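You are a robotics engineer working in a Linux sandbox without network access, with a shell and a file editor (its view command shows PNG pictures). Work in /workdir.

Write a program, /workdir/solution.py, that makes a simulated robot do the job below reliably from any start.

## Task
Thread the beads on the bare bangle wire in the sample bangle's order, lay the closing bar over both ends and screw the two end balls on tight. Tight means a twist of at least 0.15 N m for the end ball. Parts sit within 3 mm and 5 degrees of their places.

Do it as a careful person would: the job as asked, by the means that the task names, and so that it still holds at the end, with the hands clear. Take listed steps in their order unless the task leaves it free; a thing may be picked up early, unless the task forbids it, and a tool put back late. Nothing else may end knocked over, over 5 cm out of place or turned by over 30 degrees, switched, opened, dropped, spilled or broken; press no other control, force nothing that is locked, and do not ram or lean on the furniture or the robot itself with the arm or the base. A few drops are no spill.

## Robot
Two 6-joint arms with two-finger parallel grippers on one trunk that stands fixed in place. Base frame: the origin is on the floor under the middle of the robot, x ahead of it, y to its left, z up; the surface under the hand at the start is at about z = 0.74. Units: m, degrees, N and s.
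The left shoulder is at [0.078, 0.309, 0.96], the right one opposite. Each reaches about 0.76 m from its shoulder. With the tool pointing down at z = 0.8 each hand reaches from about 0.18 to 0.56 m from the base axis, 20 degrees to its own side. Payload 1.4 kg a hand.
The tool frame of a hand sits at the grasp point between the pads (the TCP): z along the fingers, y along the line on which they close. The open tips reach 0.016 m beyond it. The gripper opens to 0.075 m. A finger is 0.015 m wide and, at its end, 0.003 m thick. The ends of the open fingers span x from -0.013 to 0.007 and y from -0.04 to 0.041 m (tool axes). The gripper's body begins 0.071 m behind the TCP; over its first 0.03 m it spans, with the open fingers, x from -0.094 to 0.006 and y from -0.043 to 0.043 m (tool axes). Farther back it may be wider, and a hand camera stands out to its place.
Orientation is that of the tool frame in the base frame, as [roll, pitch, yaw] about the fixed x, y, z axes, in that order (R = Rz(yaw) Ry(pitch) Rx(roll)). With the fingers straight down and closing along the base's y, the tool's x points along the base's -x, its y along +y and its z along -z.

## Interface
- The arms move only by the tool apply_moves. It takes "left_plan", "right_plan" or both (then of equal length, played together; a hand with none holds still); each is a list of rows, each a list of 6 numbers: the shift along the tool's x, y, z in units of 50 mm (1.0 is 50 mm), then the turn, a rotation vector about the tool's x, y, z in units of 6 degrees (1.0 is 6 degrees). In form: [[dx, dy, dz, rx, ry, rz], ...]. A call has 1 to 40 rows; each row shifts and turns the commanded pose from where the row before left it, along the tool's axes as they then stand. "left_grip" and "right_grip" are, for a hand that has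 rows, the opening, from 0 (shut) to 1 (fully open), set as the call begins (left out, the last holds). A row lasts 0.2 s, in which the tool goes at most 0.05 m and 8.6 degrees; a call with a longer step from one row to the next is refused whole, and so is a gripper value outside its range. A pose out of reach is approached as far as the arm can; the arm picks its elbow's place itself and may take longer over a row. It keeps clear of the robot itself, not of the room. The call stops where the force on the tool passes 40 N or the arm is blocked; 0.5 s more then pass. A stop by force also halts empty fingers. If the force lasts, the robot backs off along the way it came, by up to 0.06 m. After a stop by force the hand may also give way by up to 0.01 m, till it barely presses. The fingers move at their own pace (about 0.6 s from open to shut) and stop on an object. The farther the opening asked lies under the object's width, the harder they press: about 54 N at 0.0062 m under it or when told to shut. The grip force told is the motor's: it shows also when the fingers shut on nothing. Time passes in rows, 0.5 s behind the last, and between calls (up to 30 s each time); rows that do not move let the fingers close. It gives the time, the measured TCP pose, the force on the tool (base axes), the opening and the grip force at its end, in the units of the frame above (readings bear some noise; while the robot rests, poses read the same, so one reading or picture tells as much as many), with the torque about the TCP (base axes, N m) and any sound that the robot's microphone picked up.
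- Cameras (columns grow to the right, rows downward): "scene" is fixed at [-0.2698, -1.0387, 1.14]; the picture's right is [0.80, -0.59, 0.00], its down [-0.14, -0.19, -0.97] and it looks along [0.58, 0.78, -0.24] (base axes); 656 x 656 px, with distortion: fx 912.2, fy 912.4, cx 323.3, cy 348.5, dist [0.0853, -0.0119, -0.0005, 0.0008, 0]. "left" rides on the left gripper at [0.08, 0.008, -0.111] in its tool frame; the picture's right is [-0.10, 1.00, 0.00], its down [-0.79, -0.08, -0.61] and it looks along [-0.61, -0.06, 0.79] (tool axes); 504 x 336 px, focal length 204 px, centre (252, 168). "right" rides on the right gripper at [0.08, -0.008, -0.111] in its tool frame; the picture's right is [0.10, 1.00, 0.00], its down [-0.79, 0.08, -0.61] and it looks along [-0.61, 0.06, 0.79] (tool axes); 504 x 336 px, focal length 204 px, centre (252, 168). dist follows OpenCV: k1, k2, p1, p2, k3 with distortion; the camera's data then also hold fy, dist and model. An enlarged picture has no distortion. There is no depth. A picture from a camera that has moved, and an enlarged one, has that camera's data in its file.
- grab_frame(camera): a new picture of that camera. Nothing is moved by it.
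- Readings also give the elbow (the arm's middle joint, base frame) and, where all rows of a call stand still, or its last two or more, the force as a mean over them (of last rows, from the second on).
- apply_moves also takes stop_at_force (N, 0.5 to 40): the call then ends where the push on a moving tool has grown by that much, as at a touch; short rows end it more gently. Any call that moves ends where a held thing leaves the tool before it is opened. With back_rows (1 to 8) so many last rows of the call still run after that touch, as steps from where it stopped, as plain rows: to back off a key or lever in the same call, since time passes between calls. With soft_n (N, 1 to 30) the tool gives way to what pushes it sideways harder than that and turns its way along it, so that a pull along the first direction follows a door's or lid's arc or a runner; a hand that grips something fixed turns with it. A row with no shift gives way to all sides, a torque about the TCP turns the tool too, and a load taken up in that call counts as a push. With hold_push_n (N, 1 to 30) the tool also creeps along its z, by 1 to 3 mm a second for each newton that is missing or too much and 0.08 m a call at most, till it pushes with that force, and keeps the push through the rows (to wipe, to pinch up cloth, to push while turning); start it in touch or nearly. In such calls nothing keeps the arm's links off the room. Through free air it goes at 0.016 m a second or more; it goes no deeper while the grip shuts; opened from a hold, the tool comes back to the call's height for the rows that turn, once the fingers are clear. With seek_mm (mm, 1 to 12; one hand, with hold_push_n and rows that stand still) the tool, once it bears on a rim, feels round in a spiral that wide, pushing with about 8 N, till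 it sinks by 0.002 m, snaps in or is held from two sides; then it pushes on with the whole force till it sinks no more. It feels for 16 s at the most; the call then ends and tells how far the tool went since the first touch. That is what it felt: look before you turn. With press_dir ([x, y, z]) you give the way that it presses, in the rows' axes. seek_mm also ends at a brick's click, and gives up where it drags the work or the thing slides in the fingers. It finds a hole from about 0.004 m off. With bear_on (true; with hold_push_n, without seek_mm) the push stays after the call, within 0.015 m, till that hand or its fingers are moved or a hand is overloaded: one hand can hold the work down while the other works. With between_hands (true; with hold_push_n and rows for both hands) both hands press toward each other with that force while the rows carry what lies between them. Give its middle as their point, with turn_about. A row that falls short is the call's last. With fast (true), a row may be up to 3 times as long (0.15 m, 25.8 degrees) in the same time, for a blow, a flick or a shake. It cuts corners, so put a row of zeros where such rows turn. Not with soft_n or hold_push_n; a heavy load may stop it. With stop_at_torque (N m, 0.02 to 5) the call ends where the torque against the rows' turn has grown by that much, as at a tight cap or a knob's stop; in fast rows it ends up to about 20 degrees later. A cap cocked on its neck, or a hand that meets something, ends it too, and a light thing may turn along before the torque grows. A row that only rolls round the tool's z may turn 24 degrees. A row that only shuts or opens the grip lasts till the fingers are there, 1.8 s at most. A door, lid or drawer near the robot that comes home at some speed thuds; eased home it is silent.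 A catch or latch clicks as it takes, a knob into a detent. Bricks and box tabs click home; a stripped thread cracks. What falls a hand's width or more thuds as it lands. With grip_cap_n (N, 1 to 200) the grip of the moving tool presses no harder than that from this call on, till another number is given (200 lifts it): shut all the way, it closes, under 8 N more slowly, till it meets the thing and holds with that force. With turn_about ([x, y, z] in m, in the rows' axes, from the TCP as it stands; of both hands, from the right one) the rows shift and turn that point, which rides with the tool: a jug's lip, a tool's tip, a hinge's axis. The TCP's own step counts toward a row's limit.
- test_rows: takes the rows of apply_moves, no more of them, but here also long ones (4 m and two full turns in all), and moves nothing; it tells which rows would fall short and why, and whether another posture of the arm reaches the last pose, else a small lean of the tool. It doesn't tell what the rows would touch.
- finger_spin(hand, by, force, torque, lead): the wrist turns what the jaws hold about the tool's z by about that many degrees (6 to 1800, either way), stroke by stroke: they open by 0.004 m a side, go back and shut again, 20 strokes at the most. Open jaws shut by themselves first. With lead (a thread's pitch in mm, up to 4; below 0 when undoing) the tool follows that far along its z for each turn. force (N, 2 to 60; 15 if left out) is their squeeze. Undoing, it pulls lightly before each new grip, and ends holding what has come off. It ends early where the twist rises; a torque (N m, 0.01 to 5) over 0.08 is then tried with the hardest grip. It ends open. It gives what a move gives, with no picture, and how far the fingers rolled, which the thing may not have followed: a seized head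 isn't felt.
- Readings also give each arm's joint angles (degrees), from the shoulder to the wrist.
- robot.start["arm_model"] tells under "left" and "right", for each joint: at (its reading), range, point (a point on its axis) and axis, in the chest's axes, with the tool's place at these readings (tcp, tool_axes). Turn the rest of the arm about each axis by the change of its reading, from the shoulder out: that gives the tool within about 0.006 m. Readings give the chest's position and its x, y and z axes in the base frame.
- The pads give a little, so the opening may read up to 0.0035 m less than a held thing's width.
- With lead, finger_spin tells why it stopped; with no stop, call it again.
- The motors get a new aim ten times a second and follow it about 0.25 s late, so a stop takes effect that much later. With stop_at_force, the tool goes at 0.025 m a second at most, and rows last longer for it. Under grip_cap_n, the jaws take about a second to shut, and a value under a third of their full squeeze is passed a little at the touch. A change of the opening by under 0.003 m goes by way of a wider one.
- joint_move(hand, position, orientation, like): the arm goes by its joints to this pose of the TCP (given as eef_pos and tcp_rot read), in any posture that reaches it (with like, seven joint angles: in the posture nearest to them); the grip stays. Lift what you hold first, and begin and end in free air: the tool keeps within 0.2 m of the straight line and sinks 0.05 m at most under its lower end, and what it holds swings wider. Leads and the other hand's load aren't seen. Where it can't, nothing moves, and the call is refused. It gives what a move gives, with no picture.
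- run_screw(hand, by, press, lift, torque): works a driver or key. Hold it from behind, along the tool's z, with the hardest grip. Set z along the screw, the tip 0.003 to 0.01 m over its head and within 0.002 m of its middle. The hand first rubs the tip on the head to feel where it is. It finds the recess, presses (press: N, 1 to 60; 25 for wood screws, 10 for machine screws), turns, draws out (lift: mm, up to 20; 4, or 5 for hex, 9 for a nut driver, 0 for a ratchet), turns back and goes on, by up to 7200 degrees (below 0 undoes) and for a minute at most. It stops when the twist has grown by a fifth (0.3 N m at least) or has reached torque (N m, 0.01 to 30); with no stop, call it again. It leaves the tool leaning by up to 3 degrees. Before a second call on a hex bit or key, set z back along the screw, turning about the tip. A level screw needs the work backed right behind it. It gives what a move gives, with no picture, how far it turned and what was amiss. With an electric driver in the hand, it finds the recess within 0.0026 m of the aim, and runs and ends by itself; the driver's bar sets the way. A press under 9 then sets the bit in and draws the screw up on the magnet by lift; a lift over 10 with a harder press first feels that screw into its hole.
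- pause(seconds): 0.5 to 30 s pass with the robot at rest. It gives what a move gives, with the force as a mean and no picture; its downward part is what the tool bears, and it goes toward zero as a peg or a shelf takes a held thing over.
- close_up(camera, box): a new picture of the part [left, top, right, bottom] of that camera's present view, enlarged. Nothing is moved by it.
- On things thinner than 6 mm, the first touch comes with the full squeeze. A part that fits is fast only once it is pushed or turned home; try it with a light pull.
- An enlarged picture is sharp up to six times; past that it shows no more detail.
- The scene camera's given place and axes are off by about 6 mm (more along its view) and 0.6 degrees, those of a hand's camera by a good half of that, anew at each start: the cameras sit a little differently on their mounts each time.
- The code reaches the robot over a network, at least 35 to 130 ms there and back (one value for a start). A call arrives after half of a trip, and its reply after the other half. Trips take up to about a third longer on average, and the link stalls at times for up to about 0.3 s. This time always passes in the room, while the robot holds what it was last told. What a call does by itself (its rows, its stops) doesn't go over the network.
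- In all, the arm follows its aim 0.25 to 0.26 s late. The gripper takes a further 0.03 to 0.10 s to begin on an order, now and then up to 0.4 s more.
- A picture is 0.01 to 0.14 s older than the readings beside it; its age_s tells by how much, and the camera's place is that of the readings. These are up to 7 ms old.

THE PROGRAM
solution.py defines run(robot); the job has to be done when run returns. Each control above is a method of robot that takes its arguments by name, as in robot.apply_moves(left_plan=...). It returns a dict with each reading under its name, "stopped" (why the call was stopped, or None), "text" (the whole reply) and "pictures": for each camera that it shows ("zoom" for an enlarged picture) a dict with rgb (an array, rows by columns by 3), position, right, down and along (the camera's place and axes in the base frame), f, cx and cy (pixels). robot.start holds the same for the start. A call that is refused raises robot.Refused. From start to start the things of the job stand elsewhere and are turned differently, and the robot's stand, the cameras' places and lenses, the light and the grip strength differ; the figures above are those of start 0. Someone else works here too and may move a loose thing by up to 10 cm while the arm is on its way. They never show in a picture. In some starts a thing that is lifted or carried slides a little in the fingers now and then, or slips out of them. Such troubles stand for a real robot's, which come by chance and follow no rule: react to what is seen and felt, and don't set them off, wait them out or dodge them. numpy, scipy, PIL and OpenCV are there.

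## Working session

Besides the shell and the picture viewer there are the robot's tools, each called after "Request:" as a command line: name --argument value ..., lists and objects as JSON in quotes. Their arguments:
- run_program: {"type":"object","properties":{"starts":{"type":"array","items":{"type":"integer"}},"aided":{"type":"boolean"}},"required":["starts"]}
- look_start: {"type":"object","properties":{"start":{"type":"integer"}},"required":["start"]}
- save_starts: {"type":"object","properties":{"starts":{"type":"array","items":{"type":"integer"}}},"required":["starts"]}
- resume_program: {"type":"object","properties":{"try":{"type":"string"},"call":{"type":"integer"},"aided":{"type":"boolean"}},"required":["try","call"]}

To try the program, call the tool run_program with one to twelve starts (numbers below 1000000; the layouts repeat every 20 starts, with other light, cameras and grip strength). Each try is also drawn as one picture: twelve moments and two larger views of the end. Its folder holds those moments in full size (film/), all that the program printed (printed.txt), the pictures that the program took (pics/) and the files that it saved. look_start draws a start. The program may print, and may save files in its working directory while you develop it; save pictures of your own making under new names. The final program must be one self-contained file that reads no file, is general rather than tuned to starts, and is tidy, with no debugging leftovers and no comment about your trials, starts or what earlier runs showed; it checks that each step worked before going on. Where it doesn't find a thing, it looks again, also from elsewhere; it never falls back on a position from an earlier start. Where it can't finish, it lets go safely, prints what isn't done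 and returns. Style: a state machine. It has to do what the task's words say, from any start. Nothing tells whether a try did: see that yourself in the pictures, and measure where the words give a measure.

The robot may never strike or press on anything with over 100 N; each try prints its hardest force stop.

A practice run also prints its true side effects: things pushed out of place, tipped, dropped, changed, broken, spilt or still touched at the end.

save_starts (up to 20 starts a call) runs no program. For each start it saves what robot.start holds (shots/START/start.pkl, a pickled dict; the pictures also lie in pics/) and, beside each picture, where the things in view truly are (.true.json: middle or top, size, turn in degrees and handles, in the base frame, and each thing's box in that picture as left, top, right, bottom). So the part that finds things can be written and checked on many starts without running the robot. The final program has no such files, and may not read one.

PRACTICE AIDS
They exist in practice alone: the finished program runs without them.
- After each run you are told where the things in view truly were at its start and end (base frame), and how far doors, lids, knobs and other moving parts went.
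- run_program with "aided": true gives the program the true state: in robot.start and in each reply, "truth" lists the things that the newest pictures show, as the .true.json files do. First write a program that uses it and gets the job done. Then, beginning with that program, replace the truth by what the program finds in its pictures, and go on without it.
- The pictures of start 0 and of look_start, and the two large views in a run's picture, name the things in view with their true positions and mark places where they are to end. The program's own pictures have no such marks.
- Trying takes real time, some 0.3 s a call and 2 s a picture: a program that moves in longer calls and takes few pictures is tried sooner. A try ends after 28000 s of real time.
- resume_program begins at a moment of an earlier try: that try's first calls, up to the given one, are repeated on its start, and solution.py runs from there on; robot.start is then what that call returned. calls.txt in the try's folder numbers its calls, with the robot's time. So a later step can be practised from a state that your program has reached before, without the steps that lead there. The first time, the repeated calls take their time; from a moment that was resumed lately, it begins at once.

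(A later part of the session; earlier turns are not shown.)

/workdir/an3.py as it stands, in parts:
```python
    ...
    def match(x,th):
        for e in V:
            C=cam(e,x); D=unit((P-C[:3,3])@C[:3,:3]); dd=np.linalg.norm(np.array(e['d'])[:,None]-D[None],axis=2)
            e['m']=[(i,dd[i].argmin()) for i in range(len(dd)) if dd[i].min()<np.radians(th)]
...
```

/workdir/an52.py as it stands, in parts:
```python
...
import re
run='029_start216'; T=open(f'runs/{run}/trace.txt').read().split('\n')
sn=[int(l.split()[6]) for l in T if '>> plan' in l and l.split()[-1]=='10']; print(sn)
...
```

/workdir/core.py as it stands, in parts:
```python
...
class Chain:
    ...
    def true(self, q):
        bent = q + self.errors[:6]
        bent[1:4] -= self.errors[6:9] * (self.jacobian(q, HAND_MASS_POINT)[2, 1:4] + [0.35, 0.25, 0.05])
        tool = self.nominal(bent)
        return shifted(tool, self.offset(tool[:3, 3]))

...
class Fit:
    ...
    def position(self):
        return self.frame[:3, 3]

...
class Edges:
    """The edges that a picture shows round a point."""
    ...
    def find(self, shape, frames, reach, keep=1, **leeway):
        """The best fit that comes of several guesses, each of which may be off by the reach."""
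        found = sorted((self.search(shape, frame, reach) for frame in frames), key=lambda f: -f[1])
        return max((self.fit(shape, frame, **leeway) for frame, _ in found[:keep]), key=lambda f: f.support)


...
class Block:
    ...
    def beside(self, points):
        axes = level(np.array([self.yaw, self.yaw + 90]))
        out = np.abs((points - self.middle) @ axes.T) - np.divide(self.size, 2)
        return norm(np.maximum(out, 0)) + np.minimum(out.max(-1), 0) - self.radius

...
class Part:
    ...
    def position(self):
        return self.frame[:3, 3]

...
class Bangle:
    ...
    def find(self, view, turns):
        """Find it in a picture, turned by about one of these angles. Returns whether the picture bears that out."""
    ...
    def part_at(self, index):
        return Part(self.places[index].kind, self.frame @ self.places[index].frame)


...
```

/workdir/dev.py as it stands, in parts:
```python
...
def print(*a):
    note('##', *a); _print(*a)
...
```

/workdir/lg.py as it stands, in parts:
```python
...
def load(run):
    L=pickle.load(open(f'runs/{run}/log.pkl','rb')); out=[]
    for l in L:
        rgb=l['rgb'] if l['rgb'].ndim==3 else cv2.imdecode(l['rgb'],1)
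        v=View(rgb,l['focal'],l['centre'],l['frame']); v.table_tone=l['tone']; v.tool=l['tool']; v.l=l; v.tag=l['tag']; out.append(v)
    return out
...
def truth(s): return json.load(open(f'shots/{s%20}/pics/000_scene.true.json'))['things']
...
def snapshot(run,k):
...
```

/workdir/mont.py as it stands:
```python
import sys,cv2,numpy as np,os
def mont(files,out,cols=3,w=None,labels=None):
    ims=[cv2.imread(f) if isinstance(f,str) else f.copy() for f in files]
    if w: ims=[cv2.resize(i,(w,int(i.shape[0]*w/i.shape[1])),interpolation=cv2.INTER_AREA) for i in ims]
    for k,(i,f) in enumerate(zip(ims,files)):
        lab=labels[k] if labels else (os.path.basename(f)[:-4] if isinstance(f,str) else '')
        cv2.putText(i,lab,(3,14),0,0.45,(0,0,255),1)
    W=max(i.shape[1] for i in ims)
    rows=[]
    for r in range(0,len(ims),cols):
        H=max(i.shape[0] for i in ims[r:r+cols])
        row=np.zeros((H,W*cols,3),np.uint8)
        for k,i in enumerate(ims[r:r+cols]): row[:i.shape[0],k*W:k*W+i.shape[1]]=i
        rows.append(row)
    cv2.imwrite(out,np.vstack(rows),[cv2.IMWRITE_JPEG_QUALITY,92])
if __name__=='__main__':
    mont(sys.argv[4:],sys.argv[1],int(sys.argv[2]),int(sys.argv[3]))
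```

```bash
cd /workdir && for f in build.py dev.py exp.py quick.py resume.py ed.py show.py summ.py sunk.py lg.py; do echo "#### $f"; cat $f; done; ls runs | tail -30
```

```text
#### build.py
import glob,sys
parts=[open(f).read().strip('\n') for f in sorted(glob.glob('/workdir/src/*.py'))]
open('/workdir/core.py','w').write('\n\n\n'.join(parts)+'\nnote=print\n')
open('/workdir/solution.py','w').write('\n\n\n'.join(parts+[open(f).read().strip('\n') for f in sys.argv[1:]])+'\n')
#### dev.py
import pickle, time, warnings
warnings.filterwarnings('ignore', 'Gimbal')
np.set_printoptions(precision=2, suppress=True, linewidth=200, floatmode='fixed', sign=' ')
LOG = []
TEXT = open('trace.txt', 'w')
def note(*a):
    _print(f'[{len(LOG) - 1}]', *[round(float(x), 3) if isinstance(x, (float, np.floating)) else x for x in a], file=TEXT, flush=True)
_print = print
def print(*a):
    note('##', *a); _print(*a)
def keep(tag, v, **kw):
    v.entry = dict(tag=tag, rgb=cv2.imencode('.jpg', v.rgb, [cv2.IMWRITE_JPEG_QUALITY, 98, cv2.IMWRITE_JPEG_SAMPLING_FACTOR, cv2.IMWRITE_JPEG_SAMPLING_FACTOR_444])[1], focal=v.focal, centre=v.centre, frame=v.frame, tool=getattr(v, 'tool', None),
                   tone=v.table_tone if hasattr(v, 'chain') else None, fits=[], **kw)
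    LOG.append(v.entry)
    return v
def scene(robot, tag, X, size=0.035):
    p = robot.start['pictures']['scene']; v = View(p['rgb'], p['f'], [p['cx'], p['cy']], camera_pose(p))
    h = size * v.focal / norm(X - v.eye); u = np.clip(v.project(X), h, 656 - h)
    z = robot.close_up(camera='scene', box=[float(a) for a in np.r_[u - h, u + h]])['pictures']['zoom']
    return keep('S ' + tag, View(z['rgb'], z['f'], [z['cx'], z['cy']], camera_pose(z)))
import sys
def _caller():
    f = sys._getframe(2)
    while f.f_code.co_name in ('look_at', '<listcomp>', '<genexpr>', '<lambda>'): f = f.f_back
    return f.f_code.co_name
_look = Arm.look
def _look2(self, box):
    return keep(self.side[0] + ' ' + _caller(), _look(self, box), joints=self.joints, width=self.width, side=self.side)
Arm.look = _look2
_fit = Edges.fit
def _fit2(self, shape, frame, **kw):
    f = _fit(self, shape, frame, **kw)
    name = ([k for k in ('BEAD', 'BALL', 'BAR', 'WIRE_END', 'BALL_MOUTH') if globals()[k] is shape] + ['JOINED'])[0]
    if hasattr(self.view, 'entry') and name != 'BALL_MOUTH':
        e = self.view.entry
        e['fits'].append((name, e['frame'] @ np.linalg.inv(self.view.frame) @ f.frame, f.support))
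        if f.support >= max(s for n, _, s in e['fits'] if n == name):
            e.setdefault('dots', {})[name] = (f.support, self.view.project(place(f.frame, shape.points[shape.seen_from(local(f.frame, self.view.eye))])).astype(np.float32))
    return f
Edges.fit = _fit2
MOVES = []
_move = Arm.move
def _move2(self, *goals, **kw):
    q0 = self.joints; b = self.bias.copy()
    r = _move(self, *goals, **kw)
    MOVES.append((self.side, len(goals), kw.get('free', True), q0, self.solve(goals[-1], self.joints)[0], self.joints, b, (self.here - goals[-1])[:3, 3]))
    extra = [l for l in self.reading['text'].split('\n') if l and not l.startswith(('clock', 'left_', 'right_', 'chest', 'left joints', 'right joints', 'stops so far'))]
    if extra: note('!!', _caller(), ' | '.join(extra)[:200])
    return r
Arm.move = _move2
import functools, base64, traceback
CALLS = [0]
class Counted:
    def __init__(self, robot): self._r = robot; self.start = robot.start; self.Refused = robot.Refused
    def __getattr__(self, k):
        f = getattr(self._r, k)
        def g(**kw):
            CALLS[0] += 1
            return f(**kw)
        return g
def plain(x, seen):
    if isinstance(x, Arm): return ('@arm', x.side)
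    if type(x).__name__ in ('Part', 'Block', 'Bangle', 'Table', 'Grasp', 'Swing'):
        if id(x) in seen: return ('@ref', id(x))
        seen.add(id(x)); return ('@obj', type(x).__name__, id(x), {k: plain(v, seen) for k, v in vars(x).items()})
    if isinstance(x, list): return [plain(v, seen) for v in x]
    return x
def unplain(x, job, seen):
    if isinstance(x, list): return [unplain(v, job, seen) for v in x]
    if isinstance(x, tuple) and len(x) and isinstance(x[0], str) and x[0].startswith('@'):
        if x[0] == '@arm': return [a for a in job.arms if a.side == x[1]][0]
        if x[0] == '@ref': return seen[x[1]]
        o = seen[x[2]] = object.__new__(globals()[x[1]])
        for k, v in x[3].items(): vars(o)[k] = unplain(v, job, seen)
        return o
    return x
SNAPS = []
ARM_KEYS = ('errors', 'table_tone', 'aim', 'bias', 'doubt', 'opening', 'given_mount', 'zero', 'points', 'axes', 'tool', 'foot')
def snap(job, name):
    seen = set()
    pic = {k: (v if k != 'rgb' else v.shape) for k, v in job.arms[0].picture.items()}, {k: (v if k != 'rgb' else v.shape) for k, v in job.arms[1].picture.items()}
    SNAPS.append((CALLS[0], name, pickle.dumps(dict(state=name, pic=pic, job={k: plain(v, seen) for k, v in vars(job).items() if k not in ('robot', 'arms') and not callable(v)}, arms=[{k: getattr(a, k) for k in ARM_KEYS} for a in job.arms]))))
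T0 = time.time()
def traced(f):
    @functools.wraps(f)
    def g(self):
        if sys._getframe(1).f_code.co_name == 'run':
            note('>>', f.__name__, f'call {CALLS[0]} snap {len(SNAPS)} t={self.arm.reading["clock"]:.0f} real={time.time() - T0:.0f}', self.bangle.count if self.bangle else '')
            snap(self, f.__name__)
            if STOP(self, f.__name__): return None
        return f(self)
    return g
STOP = lambda job, name: False
RESUME = None
def run(robot):
    for k, f in list(vars(Job).items()):
        if callable(f) and f.__code__.co_argcount == 1 and not f.__code__.co_flags & 12: setattr(Job, k, traced(f))
    robot = Counted(robot)
    try:
        if RESUME:
            d = pickle.loads(base64.b64decode(RESUME)); seen = {}
            robot.start = dict(robot.start, pictures={s: dict(p, rgb=np.zeros(p['rgb'], np.uint8)) for s, p in zip(('left', 'right'), d['pic'])})
            if 'left_eef_pos' not in robot.start: robot.start = dict(robot.pause(seconds=0.5), arm_model=robot.start['arm_model'], pictures=robot.start['pictures'])
            job = Job(robot)
            for a, v in zip(job.arms, d['arms']): vars(a).update(v)
            for k, v in d['job'].items(): setattr(job, k, unplain(v, job, seen))
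            job.run(getattr(job, globals().get('STATE') or d['state']))
        else:
            job = Job(robot); job.run(job.survey)
    except Exception:
        print('\n'.join(l[:160] for l in traceback.format_exc().split('\n') if '^^' not in l)[-900:])
    finally:
        pickle.dump(MOVES, open('moves.pkl', 'wb'))
        pickle.dump(LOG, open('log.pkl', 'wb'))
        pickle.dump(SNAPS, open('snaps.pkl', 'wb'))

HANDS = np.array([[0.2829, 0.4316, 1.0017, 0.3206, -0.2312, 1.0036], [0.2829, 0.4341, 1.0008, 0.2953, -0.1559, 1.0034], [0.2806, 0.1823, 1.0034, 0.2712, -0.4457, 1.0021], [0.3076, 0.2408, 1.0039, 0.2865, -0.4233, 1.0025], [0.2194, 0.5041, 1.0032, 0.2653, -0.0615, 1.0036], [0.2902, 0.4146, 1.0023, 0.3196, -0.2734, 1.0054], [0.2741, 0.4441, 1.0015, 0.2989, -0.155, 1.0053], [0.2792, 0.4407, 1.0045, 0.2907, -0.1678, 1.0031], [0.2642, 0.0732, 1.0038, 0.2852, -0.1736, 1.0036], [0.2795, 0.437, 1.0024, 0.2407, -0.4864, 1.0034], [0.2498, 0.4748, 1.0281, 0.2609, -0.0829, 1.0257], [0.2999, 0.2563, 1.0251, 0.2634, -0.0705, 1.0037], [0.3077, 0.1284, 1.0039, 0.2639, -0.4654, 1.0052], [0.259, 0.4629, 1.0012, 0.3018, -0.1425, 1.0036], [0.3186, 0.2332, 1.0038, 0.2832, -0.431, 1.0028], [0.262, 0.0826, 1.0038, 0.2704, -0.1964, 1.0344], [0.326, 0.2243, 1.0036, 0.269, -0.0633, 1.0028], [0.2696, 0.4523, 1.0028, 0.2533, -0.4723, 1.0305], [0.2765, 0.4382, 1.0004, 0.322, -0.2283, 1.0037], [0.3085, 0.1328, 1.0038, 0.3016, -0.1421, 1.0032]])
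def layout(job): return -1 if RESUME else int(norm(HANDS - np.r_[job.robot.start['left_eef_pos'], job.robot.start['right_eef_pos']]).argmin())
#### exp.py
def _stop(job, name):
    return job.troubles > 9
STOP = _stop
def true_offset(job):
    t = job.arm.reading.get('truth')
    if not t: return None
    t = t['things'] if isinstance(t, dict) and 'things' in t else t
    if isinstance(t, dict): t = [x for v in t.values() for x in (v['things'] if isinstance(v, dict) else v)]
    w = [x for x in t if 'bare bangle' in x['name']]
    if not w: return 'nowire'
    tip = np.r_[w[0]['centre'][:2], WIRE_TOP_Z] + job.bangle.end * 0.036 * level(90 + wrap(w[0]['yaw'] - 90, 180))
    b = min((x for x in t if 'bead' in x['name'] or 'ball' in x['name'] or 'closing' in x['name']), key=lambda x: norm(x['centre'] - tip))
    return local(upright(job.yaw, tip + job.part.height / 2 * UP), b['centre']) * 1e3, b.get('tilt')
_sunk = Job.sunk
def _sunk2(self, *a):
    r = _sunk(self)
    try: note('  true', *true_offset(self))
    except Exception as e: note('  true?', repr(e), str(self.arm.reading.get('truth'))[:200])
    return r
Job.sunk = _sunk2
_settle = Arm.settle
def _settle2(self, *a, **k):
    _settle(self, *a, **k)
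    f = sys._getframe(1)
    if f.f_code.co_name in ('thread', 'start_ball'):
        note('  above'); f.f_locals['self'].sunk()
Arm.settle = _settle2
#### quick.py
def run_down(self):
    self.stroke(180, 8, TURNING_GRIP_N, SEAT_TWIST_NM)
    self.arm.nudge(0.03 * UP, step=0.01)
    return self.check
Job.run_down = run_down
#### resume.py
# python3 resume.py RUN SNAP [STATE] [extra files] : builds solution.py that resumes from that snapshot
import sys,pickle,base64,subprocess
run,k=sys.argv[1],int(sys.argv[2]); c,name,b=pickle.load(open(f'runs/{run}/snaps.pkl','rb'))[k]
st=[a for a in sys.argv[3:] if not a.endswith('.py')]
open('tmp/res.py','w').write(f"RESUME={base64.b64encode(b)!r}\nCALLS[0]={c}\nSTATE={st[0] if st else None!r}\n")
subprocess.run(['python3','build.py','dev.py','tmp/res.py']+[a for a in sys.argv[3:] if a.endswith('.py')]); print('call',c,name)
#### ed.py
def sub(path, *pairs):
    s=open('/workdir/'+path).read()
    for a,b in zip(pairs[::2],pairs[1::2]):
        if isinstance(a,tuple):
            i=s.index(a[0]); j=s.index(a[1],i+1) if a[1] else len(s); s=s[:i]+b+s[j:]
        else:
            assert s.count(a)==1,(path,a,s.count(a)); s=s.replace(a,b)
    open('/workdir/'+path,'w').write(s)
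#### show.py
import core
from lg import *
def draw(v,gain=1.0):
    im=np.clip(bgr(v)*gain,0,255).astype(np.uint8); best={}
    best=v.l.get('dots',{})
    for name,(sup,P) in best.items():
        for p in P[::2 if name=="JOINED" else 1]: cv2.circle(im,tuple(np.round(np.clip(p,-999,999)*16).astype(int).tolist()),9,(0,255,0),-1,cv2.LINE_AA,4)
    if v.tool is not None: im=np.ascontiguousarray(im[::-1,::-1])
    return im,' '.join(f'{b[0]:.2f}' for b in best.values())
def show(items,cols=5,out='tmp/a.jpg',width=1750):
    d=[draw(v) for _,v in items]
    mont([x[0] if x[0].shape[0]<400 else x[0][110:547] for x in d],out,cols,min(504,width//cols),[f"{i} {v.tag} {x[1]}" for (i,v),x in zip(items,d)])
if __name__=='__main__':
    a=sys.argv[1:]; cols=int(a.pop()) if len(a)%2 else 5; items=[]
    for run,idx in zip(a[::2],a[1::2]):
        L=load(run); items+=[(i,L[i]) for i in eval(idx) if i<len(L)]
    show(items,cols)
#### summ.py
import sys,glob,re
for f in sorted(glob.glob(f'/workdir/runs/{sys.argv[1]}*/trace.txt')):
    L=open(f).read().split('\n'); last=[l for l in L if '>>' in l][-1]
    print('==',f.split('/')[-2],last)
    cnt=sn=''; seen={}; out=0
    for l in L:
        if '>>' in l: cnt=l.split()[-1]; sn=l.split()[6]
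        if '##' in l or ('!!' in l and 'torque grew' not in l):
            key=(cnt,re.sub(r'[\d\.\-]+','',l)[:60]); seen[key]=seen.get(key,0)+1
            if seen[key]<=2 and out<16: print('  ',f'n={cnt} snap={sn}',l[:170]); out+=1
#### sunk.py
import re,glob,sys
num=lambda s:[round(float(x),1) for x in re.findall(r'-?\d+\.?\d*',s)]
for f in sorted(glob.glob(f'runs/{sys.argv[1]}*/trace.txt')):
    L=open(f).read().split('\n'); print(f); cur=None; side=fars=kind=''
    for l in L:
        if ' pick left' in l or ' pick right' in l: side=l.split()[2][0]+str(round(180-num(l.split('[')[2])[1]))
        if '] inspect ' in l: kind=l.split()[2][:3]
        if '>>' in l:
            if cur: print('  ',cur[:int(sys.argv[2]) if len(sys.argv)>2 else 200])
            cur=None
            if '>> thread' in l or '>> start_ball' in l: cur=f"{l.split()[0]} n={l.split()[-1]} {side} {kind}:"; first=True
        elif cur and 'sunk' in l: est=num(l.split('sunk')[1]); pend=True
        elif cur and ' true ' in l and '[' in l[6:]:
            t=num(l.split('true')[1])
            if first: cur+=' err(%.1f,%.1f,%.1f) tilt %g'%(t[0]-est[0],t[1]-est[1],t[2]-est[2],t[3]); first=False; last=None
            s=' %s%.0f,%.0f,%.0f'%('^' if est[2]>.8 else '',*t[:3])
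            if s!=last: cur+=s
            last=s
#### lg.py
import pickle,sys,time,glob
from core import *
from mont import mont
np.set_printoptions(precision=2,suppress=True,linewidth=200,floatmode='fixed',sign=' ')
def load(run):
    L=pickle.load(open(f'runs/{run}/log.pkl','rb')); out=[]
    for l in L:
        rgb=l['rgb'] if l['rgb'].ndim==3 else cv2.imdecode(l['rgb'],1)
        v=View(rgb,l['focal'],l['centre'],l['frame']); v.table_tone=l['tone']; v.tool=l['tool']; v.l=l; v.tag=l['tag']; out.append(v)
    return out
def bgr(v): return np.ascontiguousarray(v.rgb[:,:,::-1])
def overlay(E,fits,size=420,gain=1.3):
    im=np.clip(bgr(E.patch)*gain,0,255).astype(np.uint8); k=size/len(im); im=cv2.resize(im,(size,size),interpolation=cv2.INTER_CUBIC)
    for sh,fr in fits:
        for p in E.outline(sh,fr)[1]: cv2.circle(im,tuple(np.round(((p+.5)*k-.5)*16).astype(int).tolist()),8,(0,255,0),-1,cv2.LINE_AA,4)
    return im
import json
def truth(s): return json.load(open(f'shots/{s%20}/pics/000_scene.true.json'))['things']
def handviews(run):
    s=int(run.split('start')[1]); st=pickle.load(open(f'shots/{s%20}/start.pkl','rb')); ch={k:Chain(st,k) for k in('left','right')}; out=[]
    for v in load(run):
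        h=HandView(dict(rgb=v.rgb,f=v.focal,cx=v.centre[0]+.5,cy=v.centre[1]+.5),ch[v.l['side']],v.l['joints']); h.l=v.l; h.tag=v.tag; h.chain.table_tone=v.l['tone']; out.append(h)
    return out
def snapshot(run,k):
    import core
    d=pickle.loads(pickle.load(open(f'runs/{run}/snaps.pkl','rb'))[k][2]); s=int(run.split('start')[1].split('_')[0])%20
    class R: start=pickle.load(open(f'shots/{s}/start.pkl','rb')); Refused=KeyError
    job=Job(R); seen={}
    for a,v in zip(job.arms,d['arms']): vars(a).update(v)
    def un(x):
        if isinstance(x,list): return [un(v) for v in x]
        if isinstance(x,tuple) and len(x) and isinstance(x[0],str) and x[0].startswith('@'):
            if x[0]=='@arm': return [a for a in job.arms if a.side==x[1]][0]
            if x[0]=='@ref': return seen[x[1]]
            o=seen[x[2]]=object.__new__(getattr(core,x[1]))
            for k,v in x[3].items(): vars(o)[k]=un(v)
            return o
        return x
    for k,v in d['job'].items(): setattr(job,k,un(v))
    return job
024_start114
025_start0
026_start100
026_start107
026_start111
026_start117
027_start110
027_start112
027_start113
027_start118
028_start201
028_start202
028_start203
028_start205
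028_start206
028_start207
028_start211
028_start214
029_start200
029_start204
029_start208
029_start209
029_start215
029_start216
029_start217
029_start219
029_start302
029_start305
029_start307
029_start314
```

```bash
cd /workdir && cp -r src old/src_029 && grep -n ">> plan\|inspect purple\|>> drag\|##" runs/029_start216/trace.txt | tail -60
```

```text
382:[132] >> drag call 430 snap 123 t=658 real=599 10
389:[136] inspect purple bead 0.787 [ 632.28  355.66  740.78] [-0.00  0.00  1.00]
390:[136] >> plan call 446 snap 126 t=684 real=614 10
391:[136] >> drag call 446 snap 127 t=684 real=615 10
398:[140] inspect purple bead 0.847 [ 599.82  352.05  740.35] [ 0.00 -0.00  1.00]
399:[140] >> plan call 458 snap 130 t=705 real=628 10
400:[140] >> drag call 458 snap 131 t=705 real=630 10
407:[144] inspect purple bead 0 [ 566.85  374.70  740.35] [ 0.00 -0.00  1.00]
408:[145] ## inspect: the purple bead is not where it was
412:[146] inspect purple bead 0.792 [ 589.65  362.87  740.53] [-0.00  0.00  1.00]
413:[146] >> plan call 475 snap 137 t=731 real=645 10
414:[146] >> drag call 475 snap 138 t=731 real=647 10
421:[150] inspect purple bead 0 [ 549.71  365.12  740.53] [-0.00  0.00  1.00]
422:[151] ## inspect: the purple bead is not where it was
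426:[152] inspect purple bead 0.814 [ 583.85  364.03  740.43] [ 0.00 -0.00  1.00]
427:[152] >> plan call 495 snap 144 t=763 real=667 10
428:[152] >> drag call 495 snap 145 t=763 real=670 10
435:[156] inspect purple bead 0.775 [ 534.76  254.84  750.52] [-0.00  0.00  1.00]
436:[156] >> plan call 510 snap 148 t=789 real=684 10
465:[164] inspect purple bead 0 [ 543.91  366.15  740.43] [ 0.00 -0.00  1.00]
466:[165] ## inspect: the purple bead is not where it was
470:[166] inspect purple bead 0.838 [ 576.28  366.00  740.70] [-0.00  0.00  1.00]
471:[166] >> plan call 539 snap 160 t=826 real=710 11
472:[166] >> drag call 539 snap 161 t=826 real=712 11
479:[170] inspect purple bead 0 [ 536.61  360.93  740.70] [-0.00  0.00  1.00]
480:[171] ## inspect: the purple bead is not where it was
484:[172] inspect purple bead 0.816 [ 569.08  363.14  740.46] [ 0.00 -0.00  1.00]
485:[172] >> plan call 558 snap 167 t=856 real=730 11
486:[172] >> drag call 558 snap 168 t=856 real=733 11
493:[176] inspect purple bead 0 [ 529.13  365.19  740.46] [ 0.00 -0.00  1.00]
494:[177] ## inspect: the purple bead is not where it was
498:[178] inspect purple bead 0.774 [ 561.20  367.18  740.44] [ 0.00 -0.00  1.00]
499:[178] >> plan call 575 snap 174 t=886 real=751 11
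500:[178] >> drag call 575 snap 175 t=886 real=755 11
507:[182] inspect purple bead 0 [ 521.56  361.86  740.44] [ 0.00 -0.00  1.00]
508:[183] ## inspect: the purple bead is not where it was
512:[184] inspect purple bead 0.81 [ 555.51  365.85  740.78] [-0.00  0.00  1.00]
513:[184] >> plan call 593 snap 181 t=916 real=772 11
514:[184] >> drag call 593 snap 182 t=916 real=776 11
521:[188] inspect purple bead 0 [ 515.86  360.58  740.78] [-0.00  0.00  1.00]
522:[189] ## inspect: the purple bead is not where it was
526:[190] inspect purple bead 0.768 [ 546.34  364.31  740.75] [ 0.00 -0.00  1.00]
527:[190] >> plan call 610 snap 188 t=946 real=796 11
528:[190] >> drag call 610 snap 189 t=946 real=799 11
535:[194] inspect purple bead 0 [ 506.38  366.03  740.75] [ 0.00 -0.00  1.00]
536:[195] ## inspect: the purple bead is not where it was
540:[196] inspect purple bead 0.827 [ 538.79  365.63  740.70] [-0.00  0.00  1.00]
541:[196] >> plan call 627 snap 195 t=976 real=817 11
542:[196] >> drag call 627 snap 196 t=976 real=821 11
549:[200] inspect purple bead 0 [ 498.82  367.16  740.70] [-0.00  0.00  1.00]
550:[201] ## inspect: the purple bead is not where it was
554:[202] inspect purple bead 0.793 [ 531.26  366.79  740.82] [ 0.00 -0.00  1.00]
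555:[202] >> plan call 648 snap 202 t=1010 real=839 11
567:[207] inspect purple bead 0.848 [ 340.14    0.13  743.15] [-0.00 -0.00  1.00]
568:[207] >> plan call 669 snap 208 t=1045 real=869 11
617:[215] >> plan call 701 snap 217 t=1089 real=909 12
653:[224] >> plan call 736 snap 226 t=1141 real=949 13
691:[239] >> plan call 791 snap 237 t=1239 real=1044 14
704:[245] >> plan call 814 snap 243 t=1281 real=1070 14
741:[259] ## Done: the beads match the sample, the bar is on and both end balls are tight
```

```bash
cd /workdir && python3 - <<'E'
import json
t=json.load(open('shots/16/pics/000_scene.true.json'))['things']
for x in t: print(x['name'],[round(v,3) for v in x.get('centre',x.get('top'))],x.get('size'),x.get('yaw'),x.get('tilt'))
E
```

```text
teal bead [0.354, -0.058, 0.746] [0.016, 0.016, 0.012] 9.0 0
white bead [0.44, -0.255, 0.748] [0.016, 0.016, 0.012] 168.0 29
pink bead [0.32, 0.416, 0.746] [0.016, 0.016, 0.012] -76.0 0
yellow bead [0.632, 0.044, 0.746] [0.016, 0.016, 0.012] -128.0 0
white bead [0.29, -0.088, 0.746] [0.016, 0.016, 0.012] -87.0 0
purple bead [0.549, 0.252, 0.753] [0.016, 0.016, 0.012] -145.0 0
teal bead [0.378, -0.144, 0.746] [0.016, 0.016, 0.012] -174.0 0
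white bead [0.64, 0.184, 0.746] [0.016, 0.016, 0.012] 1.0 0
pink bead [0.402, 0.332, 0.748] [0.016, 0.016, 0.012] -107.0 90
yellow bead [0.409, 0.382, 0.746] [0.016, 0.016, 0.012] -73.0 0
white bead [0.541, -0.245, 0.753] [0.016, 0.016, 0.012] 131.0 0
purple bead [0.684, 0.359, 0.746] [0.016, 0.016, 0.012] 138.0 0
closing bar [0.549, 0.474, 0.758] [0.092, 0.016, 0.005] -96.0 0
end ball [0.284, 0.128, 0.747] [0.016, 0.016, 0.015] -77.0 0
end ball [0.633, -0.064, 0.747] [0.016, 0.016, 0.015] 111.0 0
blue bead [0.501, 0.277, 0.753] [0.016, 0.016, 0.012] -90.0 0
```

```bash
cd /workdir && python3 - <<'E'
import json
t=json.load(open('shots/7/pics/000_scene.true.json'))['things']
for x in t: 
    if 'bead' not in x['name']: print(x['name'],[round(v,3) for v in x.get('centre',x.get('top'))],x.get('size'),x.get('yaw'),x.get('tilt'))
E
tail -110 runs/029_start307/trace.txt | cut -c1-170
```

```text
closing bar [0.417, 0.389, 0.758] [0.092, 0.016, 0.005] -104.0 0
end ball [0.506, 0.019, 0.748] [0.016, 0.016, 0.015] 8.0 90
end ball [0.592, -0.11, 0.747] [0.016, 0.016, 0.015] 78.0 0
[158] pick left [-55.00 135.00   0.00] [  1.19   0.00  11.20] 0.032
[159]   fit 0.772 [-2.94  1.84 -0.61] [22.88 -0.80 30.51] [-1.19 -0.21 -2.63]
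[160]   fit 0.69 [ 0.17 -0.26  0.34] [12.07 -0.38 21.77] [-1.17 -0.19 -2.82]
[160] ## pick: the left hand does not get to its place
[160] >> recover call 517 snap 151 t=799 real=674 13
[160] >> choose call 519 snap 152 t=801 real=679 13
[160] >> inspect call 519 snap 153 t=801 real=679 13
[162] inspect end ball 0.567 [ 506.43   21.31  744.91] [ 0.18 -0.98 -0.00]
[162] >> plan call 524 snap 154 t=808 real=684 13
[162] >> pick call 524 snap 155 t=808 real=686 13
[162] pick left [-81.57 135.00   0.00] [  1.19   0.00  11.20] 0.032
[163]   fit 0.799 [-0.75  1.85 -2.14] [24.24 -0.23 33.68] [-1.10 -0.20 -2.65]
[164]   fit 0.632 [-0.17 -0.36 -0.28] [  8.53   0.26  20.22] [-1.31 -0.23 -2.58]
[165]   fit 0.569 [-0.30  0.34 -0.31] [  1.39   0.29  11.07] [-1.22 -0.23 -2.62]
[165] >> lift call 535 snap 156 t=824 real=696 13
[166] held 0.678 [  0.29   0.26  10.52] [ 0.00 -0.00 -0.00] 0.015
[166] >> set_down call 539 snap 157 t=830 real=700 13
[166] set [ 1.59 -1.56  0.29]
[166] >> choose call 545 snap 158 t=840 real=708 13
[166] >> inspect call 545 snap 159 t=840 real=708 13
[168] inspect end ball 1.0 [ 345.13    0.78  746.14] [ 0.68 -0.74  0.00]
[168] >> plan call 550 snap 160 t=853 real=715 13
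[168] >> pick call 550 snap 161 t=853 real=715 13
[168] pick right [ 126.57  140.00    0.00] [  1.05   0.00  11.20] 0.032
[169]   fit 0.875 [ 1.99 -0.96 -1.26] [22.75 -3.71 32.74] [-0.53 -0.49 -0.40]
[170]   fit 0.909 [-0.12  0.23 -0.74] [  9.09   0.33  20.67] [ 0.68  0.63  0.39]
[171]   fit 0.818 [ 0.45  0.32  0.39] [-0.27 -0.95 10.75] [ 1.64  1.48  0.12]
[171] >> lift call 557 snap 162 t=863 real=721 13
[172] held 0.795 [-0.24  0.02 10.61] [ 0.00 -0.00 -0.00] 0.015
[172] >> set_down call 560 snap 163 t=866 real=725 13
[172] set [ 0.06  1.40 -0.18]
[172] >> choose call 565 snap 164 t=876 real=733 13
[172] >> inspect call 565 snap 165 t=876 real=733 13
[174] inspect end ball 0.909 [ 339.10    0.83  744.99] [ 0.00  0.00  1.00]
[174] >> plan call 570 snap 166 t=889 real=741 13
[174] >> pick call 570 snap 167 t=889 real=741 13
[174] pick right [  49.23  140.00    0.00] [  1.83   0.00  11.20] 0.032
[175]   fit 0.95 [-0.12  2.83 -0.04] [ 19.78   3.86  33.36] [-0.45  0.50  0.00]
[176]   fit 0.96 [-0.49  0.31 -0.47] [ 8.89 -0.95 20.06] [ 0.00  0.11 -0.00]
[177]   fit 0.96 [-0.29 -0.38  0.46] [ 2.12 -0.54 11.00] [ 0.43  0.00 -0.00]
[177] >> lift call 579 snap 168 t=905 real=750 13
[178] held 0.81 [ 1.49 -0.05 10.93] [-0.00  0.00  0.00] 0.015
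[178] >> line_up call 582 snap 169 t=908 real=753 13
[179] wire 0.552 [499.63 -43.92 863.50] -6.022
[180] held 0.78 [ 1.52 -0.07 10.96] [-0.00  0.00  0.00] 0.015
[181] wire 0.575 [500.38 -45.42 863.15] -6.296
[182] held 0.64 [ 2.40 -0.16 11.54] [-0.00  0.00  0.00] 0.015
[182] >> start_ball call 588 snap 170 t=913 real=762 13
[182]   above
[182]   sunk [-1.61  0.05  1.90]
[182]   true [ 0.10 -0.83  1.50] 1
[182]   sunk [-1.61  0.85 -0.97]
[182]   true [ 0.27  0.16 -0.50] 0
[182]   sunk [-0.88  3.18 -1.07]
[182]   true [ 0.27  0.16 -0.50] 0
[182]   sunk [-0.67  2.96  0.27]
[182]   true [-0.11  0.16 -0.50] 0
[182] >> measure_swing call 595 snap 171 t=925 real=780 13
[182] strokes right 97.164 -30.836
[183]   ball 0.93 [503.77  -6.79 870.33] [-0.57  2.85  1.18] [  8.67   2.58  15.98]
[184]   ball 0.88 [504.03  -9.65 870.42] [ 0.26 -2.86  0.09] [ 6.66 -1.58 13.12]
[185]   ball 0.92 [507.16 -10.98 869.33] [ 3.14 -1.33 -1.10] [ 6.48 -3.79 14.04]
[185] >> run_down call 603 snap 172 t=934 real=785 13
[186]   ball 0.94 [507.16 -10.72 869.76] [-0.00  0.26  0.44] [ 5.04 -0.01 13.17]
[186] stroke 0.1 127.7 128 [ 0.21 -0.41 -0.80] [ 10.50   9.80   2.20] -0.088 0.015
[186] >> check call 610 snap 173 t=946 real=806 13
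[187] wire 0.537 [500.07 -43.35 864.10] -5.135
[187] check end ball 0.77 [ 1.80  0.45  2.23] ball
[187] >> advance call 612 snap 174 t=948 real=809 13
[187] >> choose call 612 snap 175 t=948 real=809 14
[187] >> inspect call 612 snap 176 t=948 real=809 14
[189] inspect end ball 0.84 [ 589.31 -106.27  743.73] [ 0.00  0.00  1.00]
[189] >> plan call 616 snap 177 t=954 real=813 14
[189] >> pick call 616 snap 178 t=954 real=813 14
[189] pick right [  19.01  140.00    0.00] [  1.83   0.00  11.20] 0.032
[190]   fit 0.9 [-0.63 -0.04 -2.73] [24.81 -1.65 36.38] [-0.28  1.35 -0.00]
[191]   fit 0.92 [-0.12 -1.13  0.19] [ 8.87 -0.93 19.56] [ 0.04  0.58  0.00]
[192]   fit 0.89 [-0.29  0.41  0.93] [  1.69   0.31  10.07] [ 0.26  0.34 -0.00]
[192] >> lift call 625 snap 179 t=966 real=822 14
[193] held 0.75 [ 2.64 -0.04 10.11] [-0.00  0.00  0.00] 0.015
[193] >> line_up call 629 snap 180 t=970 real=826 14
[194] wire 0.544 [500.98 -43.41 863.87] -5.162
[195] held 0.63 [ 2.65 -0.06 10.13] [-0.00  0.00  0.00] 0.015
[196] wire 0.54 [500.01 -43.35 864.49] -5.176
[197] held 0.64 [ 2.65 -0.07 10.14] [-0.00  0.00  0.00] 0.015
[197] >> start_ball call 637 snap 181 t=977 real=835 14
[197]   above
[197]   sunk [ 1.08  0.20  4.16]
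[197]   true [ 1.06  0.96  4.50] 0
[197]   sunk [-0.69  0.06 -1.94]
[197]   true [-0.22 -0.22 -0.50] 0
[197]   sunk [-0.18  1.86 -2.66]
[197]   true [-0.22 -0.22 -0.50] 0
[197]   sunk [-0.28  1.24 -1.25]
[197]   true [-0.22 -0.22 -0.50] 0
[197] >> measure_swing call 647 snap 182 t=992 real=855 14
[197] strokes right 98.818 -45.182
[198]   ball 0.86 [497.91 -77.63 870.07] [ 1.15  1.57 -0.42] [  7.95   2.39  19.24]
[199]   ball 0.93 [497.16 -80.97 870.69] [-0.74 -3.34  0.62] [ 5.28 -1.53 10.99]
[200]   ball 0.92 [500.02 -82.39 869.46] [ 2.85 -1.43 -1.23] [ 7.40 -3.11 15.14]
[200] >> run_down call 655 snap 183 t=1001 real=860 14
[201]   ball 0.97 [500.09 -81.98 869.68] [ 0.07  0.42  0.22] [ 4.89 -0.45 13.48]
[201] stroke 0.1 143.9 144 [-0.82 -0.43 -2.52] [-8.00 -8.40 -3.30] 0.141 0.015
[201] >> check call 662 snap 184 t=1014 real=882 14
[202] wire 0.487 [500.45 -45.16 864.16] -5.837
[202] check end ball 0.94 [ 1.48 -0.55  1.79] ball
[202] >> advance call 664 snap 185 t=1017 real=884 14
[202] >> finish call 664 snap 186 t=1017 real=884 15
[203] wire 0.507 [500.04 -44.03 863.92] -5.361
[203] ## Done: the beads match the sample, the bar is on and both end balls are tight
```

```bash
cd /workdir && grep -n "" runs/029_start307/trace.txt | sed -n '440,485p' | cut -c1-170; python3 show.py 029_start307 "[154,155,156,157,158,159,160,161,162,163,179,187,202,203]" 5
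```

```text
440:[148] set [-0.02 -1.60 -0.72]
441:[148] >> choose call 472 snap 138 t=714 real=613 12
442:[148] >> inspect_bar call 472 snap 139 t=714 real=613 12
443:[149] bar 0.878 [ 340.54    3.85  741.68] -47.289
444:[149] >> plan call 475 snap 140 t=725 real=619 12
445:[149] >> pick call 475 snap 141 t=725 real=619 12
446:[149] pick left [-43.30 134.86   5.65] [  5.37   0.00  14.37] 0.032
447:[150]   fit 0.838 [-1.51 -2.27 -2.71] [24.97 -5.96 39.55] [-0.80  0.77  0.36]
448:[151]   fit 0.77 [-0.89 -0.42 -0.19] [13.07 -0.80 22.10] [ 0.54 -0.63 -0.03]
449:[152]   fit 0.79 [ 0.31 -0.83 -0.32] [ 5.26 -0.26 16.24] [-0.19 -0.08 -0.26]
450:[152] >> lift call 484 snap 142 t=741 real=628 12
451:[153] held 0.691 [ 4.33 -0.66 16.18] [ 1.58 -0.05 -0.81] 0.015
452:[153] >> line_up call 487 snap 143 t=744 real=631 12
453:[154] wire 0.657 [497.18 -44.91 863.60] -0.55
454:[154] held 0.596 [ 3.89 -0.64 17.26] [-0.12  0.16 -0.51] 0.015
455:[155] wire 0.561 [497.75 -45.73 862.61] -0.54
456:[155] held 0.64 [ 4.17 -0.56 17.06] [ 0.00  0.18 -0.51] 0.015
457:[155] >> thread call 492 snap 144 t=750 real=637 12
458:[155]   above
459:[155]   sunk [ 2.38 -0.27  2.95]
460:[155]   true [-1.00 -0.01  3.50] 0
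461:[155]   sunk [  3.22  -0.88 -10.39]
462:[155]   true [ 0.00  0.00 -9.50] 0
463:[155]   sunk [  3.22  -0.88 -10.39]
464:[155]   true [ 0.00  0.00 -9.50] 0
465:[155] >> check call 498 snap 145 t=759 real=643 12
466:[156] wire 0.535 [496.29 -46.97 864.36] -0.511
467:[156] check closing bar 0.875 [ 0.02  0.21 -0.14] ball
468:[156] >> advance call 502 snap 146 t=772 real=649 12
469:[156] >> choose call 502 snap 147 t=772 real=649 13
470:[156] >> inspect call 502 snap 148 t=772 real=649 13
471:[158] inspect end ball 0.576 [ 506.74   20.85  743.53] [ 0.17 -0.99  0.00]
472:[158] >> plan call 507 snap 149 t=785 real=656 13
473:[158] >> pick call 507 snap 150 t=785 real=658 13
474:[158] pick left [-55.00 135.00   0.00] [  1.19   0.00  11.20] 0.032
475:[159]   fit 0.772 [-2.94  1.84 -0.61] [22.88 -0.80 30.51] [-1.19 -0.21 -2.63]
476:[160]   fit 0.69 [ 0.17 -0.26  0.34] [12.07 -0.38 21.77] [-1.17 -0.19 -2.82]
477:[160] ## pick: the left hand does not get to its place
478:[160] >> recover call 517 snap 151 t=799 real=674 13
479:[160] >> choose call 519 snap 152 t=801 real=679 13
480:[160] >> inspect call 519 snap 153 t=801 real=679 13
481:[162] inspect end ball 0.567 [ 506.43   21.31  744.91] [ 0.18 -0.98 -0.00]
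482:[162] >> plan call 524 snap 154 t=808 real=684 13
483:[162] >> pick call 524 snap 155 t=808 real=686 13
484:[162] pick left [-81.57 135.00   0.00] [  1.19   0.00  11.20] 0.032
485:[163]   fit 0.799 [-0.75  1.85 -2.14] [24.24 -0.23 33.68] [-1.10 -0.20 -2.65]
```

View /workdir/tmp/a.jpg

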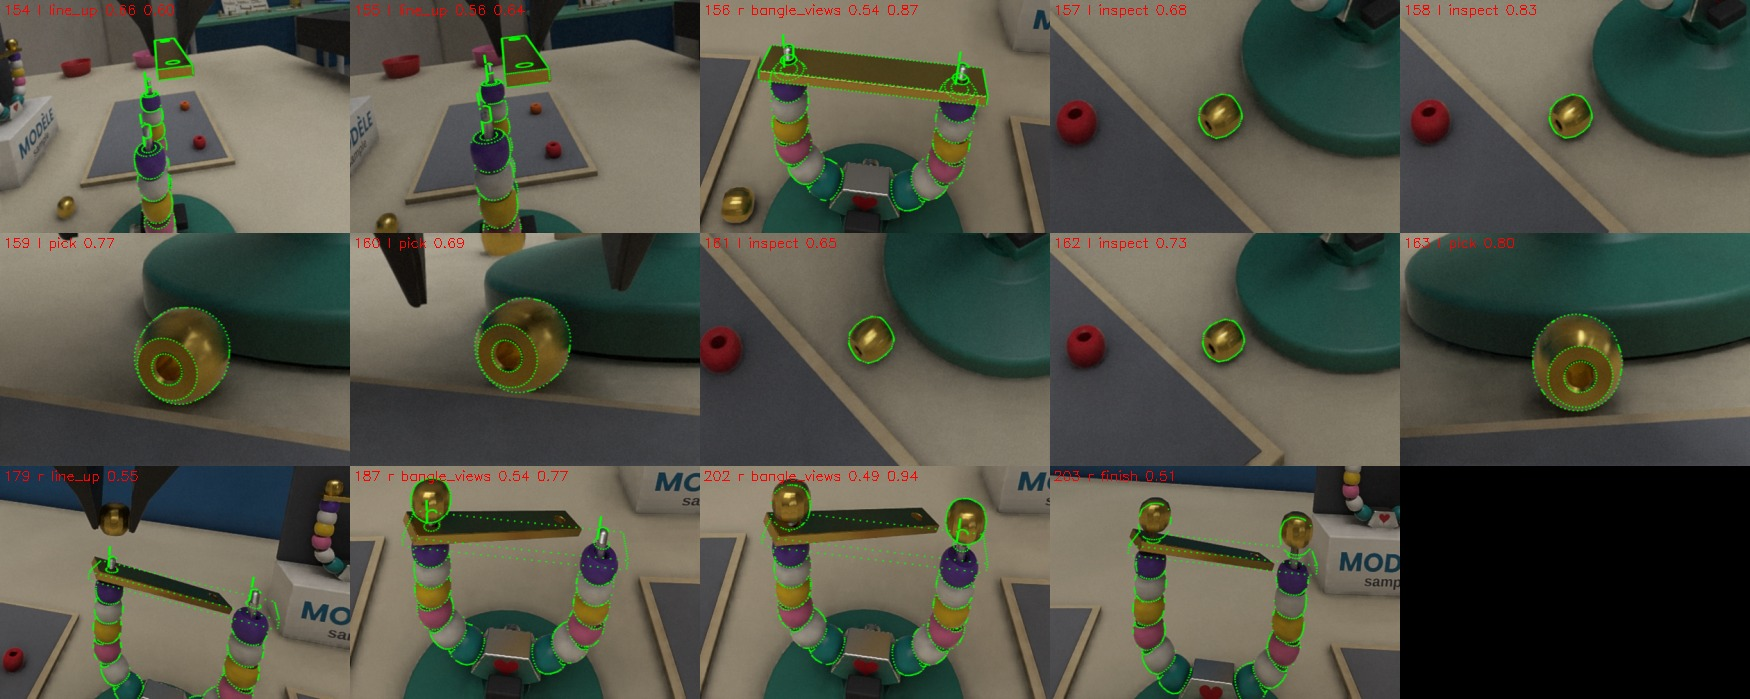

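```bash
cd /workdir && cat > an53.py <<'E'
from lg import *
import core,re,os
core.note=lambda *a:None
for run in sorted(os.listdir('runs')):
    if run[:3] not in ('028','029'): continue
    T=open(f'runs/{run}/trace.txt').read().split('\n'); L=None; out=[]
    for l in T:
        m=re.match(r'\[(\d+)\] >> (line_up|finish) call \d+ snap (\d+).* (\d+)$',l)
        if m and int(m[4])>=13:
            L=L or load(run); job=snapshot(run,int(m[3])); b=job.bangle
            if int(m[1])+1>=len(L): continue
            v=L[int(m[1])+1]
            ok=b.find(v,range(-4,5,4)); s=[]
            for i in range(12,int(m[4])):
                w=b.part_at(i); size,pixel,reach={'bar':(0.06,0.0003,0.003),'ball':(0.02,0.0002,0.006)}[w.kind]
                s.append(round(Edges(v,w.position,size,pixel).find(w.shape,[w.frame],reach,depth=1e-4,tilt=3).support,2))
            out.append((int(m[4]),ok,s))
    print(run,out)
E
python3 an53.py
```

```text
028_start201 [(13, True, [0.75]), (14, True, [0.84, 0.94]), (15, True, [0.9, 0.95, 0.8])]
028_start202 [(13, True, [0.78]), (14, True, [0.7, 0.95]), (15, True, [0.82, 0.9, 0.94])]
028_start203 [(13, True, [0.63]), (14, True, [0.87, 0.89]), (15, True, [0.88, 0.92, 0.77])]
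028_start205 []
028_start206 [(13, True, [0.85]), (14, True, [0.85, 0.9]), (15, True, [0.82, 0.96, 0.92])]
028_start207 [(13, True, [0.82]), (14, True, [0.84, 0.92]), (15, True, [0.84, 0.92, 0.95])]
028_start211 [(13, True, [0.83]), (14, True, [0.67, 0.99]), (15, True, [0.89, 0.97, 0.96])]
028_start214 [(13, True, [0.8]), (14, True, [0.76, 0.9]), (15, True, [0.91, 0.89, 0.73])]
029_start200 [(13, True, [0.91]), (14, True, [0.88, 0.91]), (15, True, [0.87, 0.92, 0.84])]
029_start204 [(13, True, [0.81]), (14, True, [0.86, 0.87]), (15, True, [0.79, 0.9, 0.76])]
029_start208 [(13, True, [0.83]), (14, True, [0.83, 0.96]), (15, True, [0.93, 0.92, 0.85])]
029_start209 [(13, True, [0.75]), (14, True, [0.8, 0.92]), (15, True, [0.84, 0.96, 0.91])]
029_start215 [(13, True, [0.8]), (14, True, [0.71, 0.96]), (15, True, [0.88, 0.91, 0.87])]
029_start216 [(13, True, [0.86]), (14, True, [0.85, 0.94]), (15, True, [0.85, 0.95, 0.8])]
029_start217 [(13, True, [0.82]), (14, True, [0.91, 0.96]), (15, True, [0.94, 0.96, 0.82])]
029_start219 [(13, True, [0.79]), (14, True, [0.83, 0.97]), (15, True, [0.9, 0.95, 0.8])]
029_start302 [(13, True, [0.82]), (14, True, [0.69, 0.9]), (15, True, [0.91, 0.83, 0.91])]
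029_start305 [(13, True, [0.86]), (14, True, [0.9, 0.95]), (15, True, [0.9, 0.88, 0.96])]
029_start307 [(13, True, [0.3]), (14, True, [0.31, 0.83]), (15, True, [0.28, 0.83, 0.9])]
029_start314 []
```

```bash
cd /workdir && grep -n "inspect white\|##" runs/029_start314/trace.txt | cut -c1-200 | head -30; cat > an54.py <<'E'
from lg import *
import core,re,os
core.note=lambda *a:None
for run in sorted(os.listdir('runs')):
    if run[:3] not in ('026','027','028','029'): continue
    try: job=snapshot(run,1)
    except Exception as e: print(run,e); continue
    s=int(run.split('start')[1]); t=[x for x in truth(s) if 'bead' in x['name'] or 'ball' in x['name']]
    for cam in ('left','right'):
        try: t+=[x for x in json.load(open(f'shots/{s%20}/pics/000_{cam}.true.json'))['things'] if 'bead' in x['name'] or 'ball' in x['name']]
        except Exception: pass
    W=[p for p in job.table.parts if p.kind=='white']
    print(run,len(W),[(np.round(p.position[:2],3).tolist(),round(min(b.beside(p.position) for b in job.table.fixtures),3)) for p in W if len(W)!=4], 'nearest real to cup', round(min([b.beside(np.array(x['centre'])) for b in job.table.cups for x in t if 'centre' in x]+[1]),3))
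E
python3 an54.py
```

```text
44:[39] ## pick: the teal bead is not where it was
49:[41] ## inspect: the teal bead is not where it was
52:[41] ## choose: no teal bead is in sight
90:[79] inspect white bead 0 [ 703.84  580.42  753.00] [ 0.00  0.00  1.00]
91:[80] ## inspect: the white bead is not where it was
95:[81] inspect white bead 0.356 [ 682.35  575.66  753.40] [-0.31  0.95  0.00]
96:[82] ## inspect: the white bead is not where it was
100:[83] inspect white bead 0 [ 670.78  692.69  753.00] [ 0.00  0.00  1.00]
101:[84] ## inspect: the white bead is not where it was
105:[84] ## inspect: stopped in row 23 (left hand): the arm was blocked (arm near the robot's body); the commanded pose is now the measured one
109:[84] ## inspect: stopped in row 5 (left hand): the arm was blocked (arm near the robot's body); the commanded pose is now the measured one
113:[84] ## inspect: stopped in row 5 (left hand): the arm was blocked (arm near the robot's body); the commanded pose is now the measured one
117:[84] ## inspect: stopped in row 5 (left hand): the arm was blocked (arm near the robot's body); the commanded pose is now the measured one
121:[85] inspect white bead 0.783 [ 371.34   39.20  747.67] [ 0.00 -0.00  1.00]
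151:[93] inspect white bead 0.764 [ 324.25 -281.22  745.90] [ 0.00  0.00  1.00]
316:[132] ## inspect: the left hand fell short of its aim
320:[132] ## inspect: stopped in row 4 (left hand): the arm was blocked (arm near the robot's body); the commanded pose is now the measured one
324:[132] ## inspect: stopped in row 4 (left hand): the arm was blocked (arm near the robot's body); the commanded pose is now the measured one
328:[133] inspect white bead 0.627 [633.80 -27.89 748.80] [ 0.00  0.00  1.00]
358:[140] ## inspect: stopped in row 17 (left hand): the arm was blocked (arm near the robot's body); the commanded pose is now the measured one
362:[140] ## inspect: stopped in row 4 (left hand): the arm was blocked (arm near the robot's body); the commanded pose is now the measured one
366:[140] ## inspect: stopped in row 4 (left hand): the arm was blocked (arm near the robot's body); the commanded pose is now the measured one
370:[140] ## inspect: stopped in row 5 (left hand): the arm was blocked (arm near the robot's body); the commanded pose is now the measured one
374:[140] ## inspect: stopped in row 4 (left hand): the arm was blocked (arm near the robot's body); the commanded pose is now the measured one
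378:[140] ## inspect: stopped in row 4 (left hand): the arm was blocked (arm near the robot's body); the commanded pose is now the measured one
382:[140] ## inspect: stopped in row 5 (left hand): the arm was blocked (arm near the robot's body); the commanded pose is now the measured one
386:[140] ## inspect: stopped in row 5 (left hand): the arm was blocked (arm near the robot's body); the commanded pose is now the measured one
390:[140] ## inspect: stopped in row 3 (left hand): the arm was blocked (arm near the robot's body); the commanded pose is now the measured one
394:[140] ## inspect: stopped in row 5 (left hand): the arm was blocked (arm near the robot's body); the commanded pose is now the measured one
026_start100 4 [] nearest real to cup 0.15
026_start107 5 [([0.714, 0.062], np.float64(0.222)), ([0.679, 0.016], np.float64(0.178)), ([0.573, -0.252], np.float64(0.086)), ([0.493, -0.343], np.float64(0.182)), ([0.469, 0.0], np.float64(0.02))] nearest real to cup 0.187
026_start111 4 [] nearest real to cup 0.141
026_start117 4 [] nearest real to cup -0.04
027_start110 4 [] nearest real to cup 0.181
027_start112 4 [] nearest real to cup 0.173
027_start113 4 [] nearest real to cup 0.214
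027_start118 4 [] nearest real to cup 0.105
028_start201 4 [] nearest real to cup 0.097
028_start202 4 [] nearest real to cup 0.206
028_start203 4 [] nearest real to cup 0.159
028_start205 4 [] nearest real to cup 0.126
028_start206 4 [] nearest real to cup 0.15
028_start207 4 [] nearest real to cup 0.185
028_start211 4 [] nearest real to cup 0.142
028_start214 4 [] nearest real to cup 0.129
029_start200 4 [] nearest real to cup 0.148
029_start204 4 [] nearest real to cup 0.098
029_start208 4 [] nearest real to cup 0.18
029_start209 4 [] nearest real to cup -0.04
029_start215 4 [] nearest real to cup 0.187
029_start216 4 [] nearest real to cup 0.22
029_start217 4 [] nearest real to cup -0.04
029_start219 4 [] nearest real to cup 0.103
029_start302 4 [] nearest real to cup 0.208
029_start305 5 [([0.648, -0.051], np.float64(0.137)), ([0.598, -0.278], np.float64(0.061)), ([0.359, 0.129], np.float64(0.191)), ([0.345, -0.435], np.float64(0.198)), ([0.94, 0.502], np.float64(0.221))] nearest real to cup 0.124
029_start307 4 [] nearest real to cup 0.184
029_start314 4 [] nearest real to cup 0.132
```

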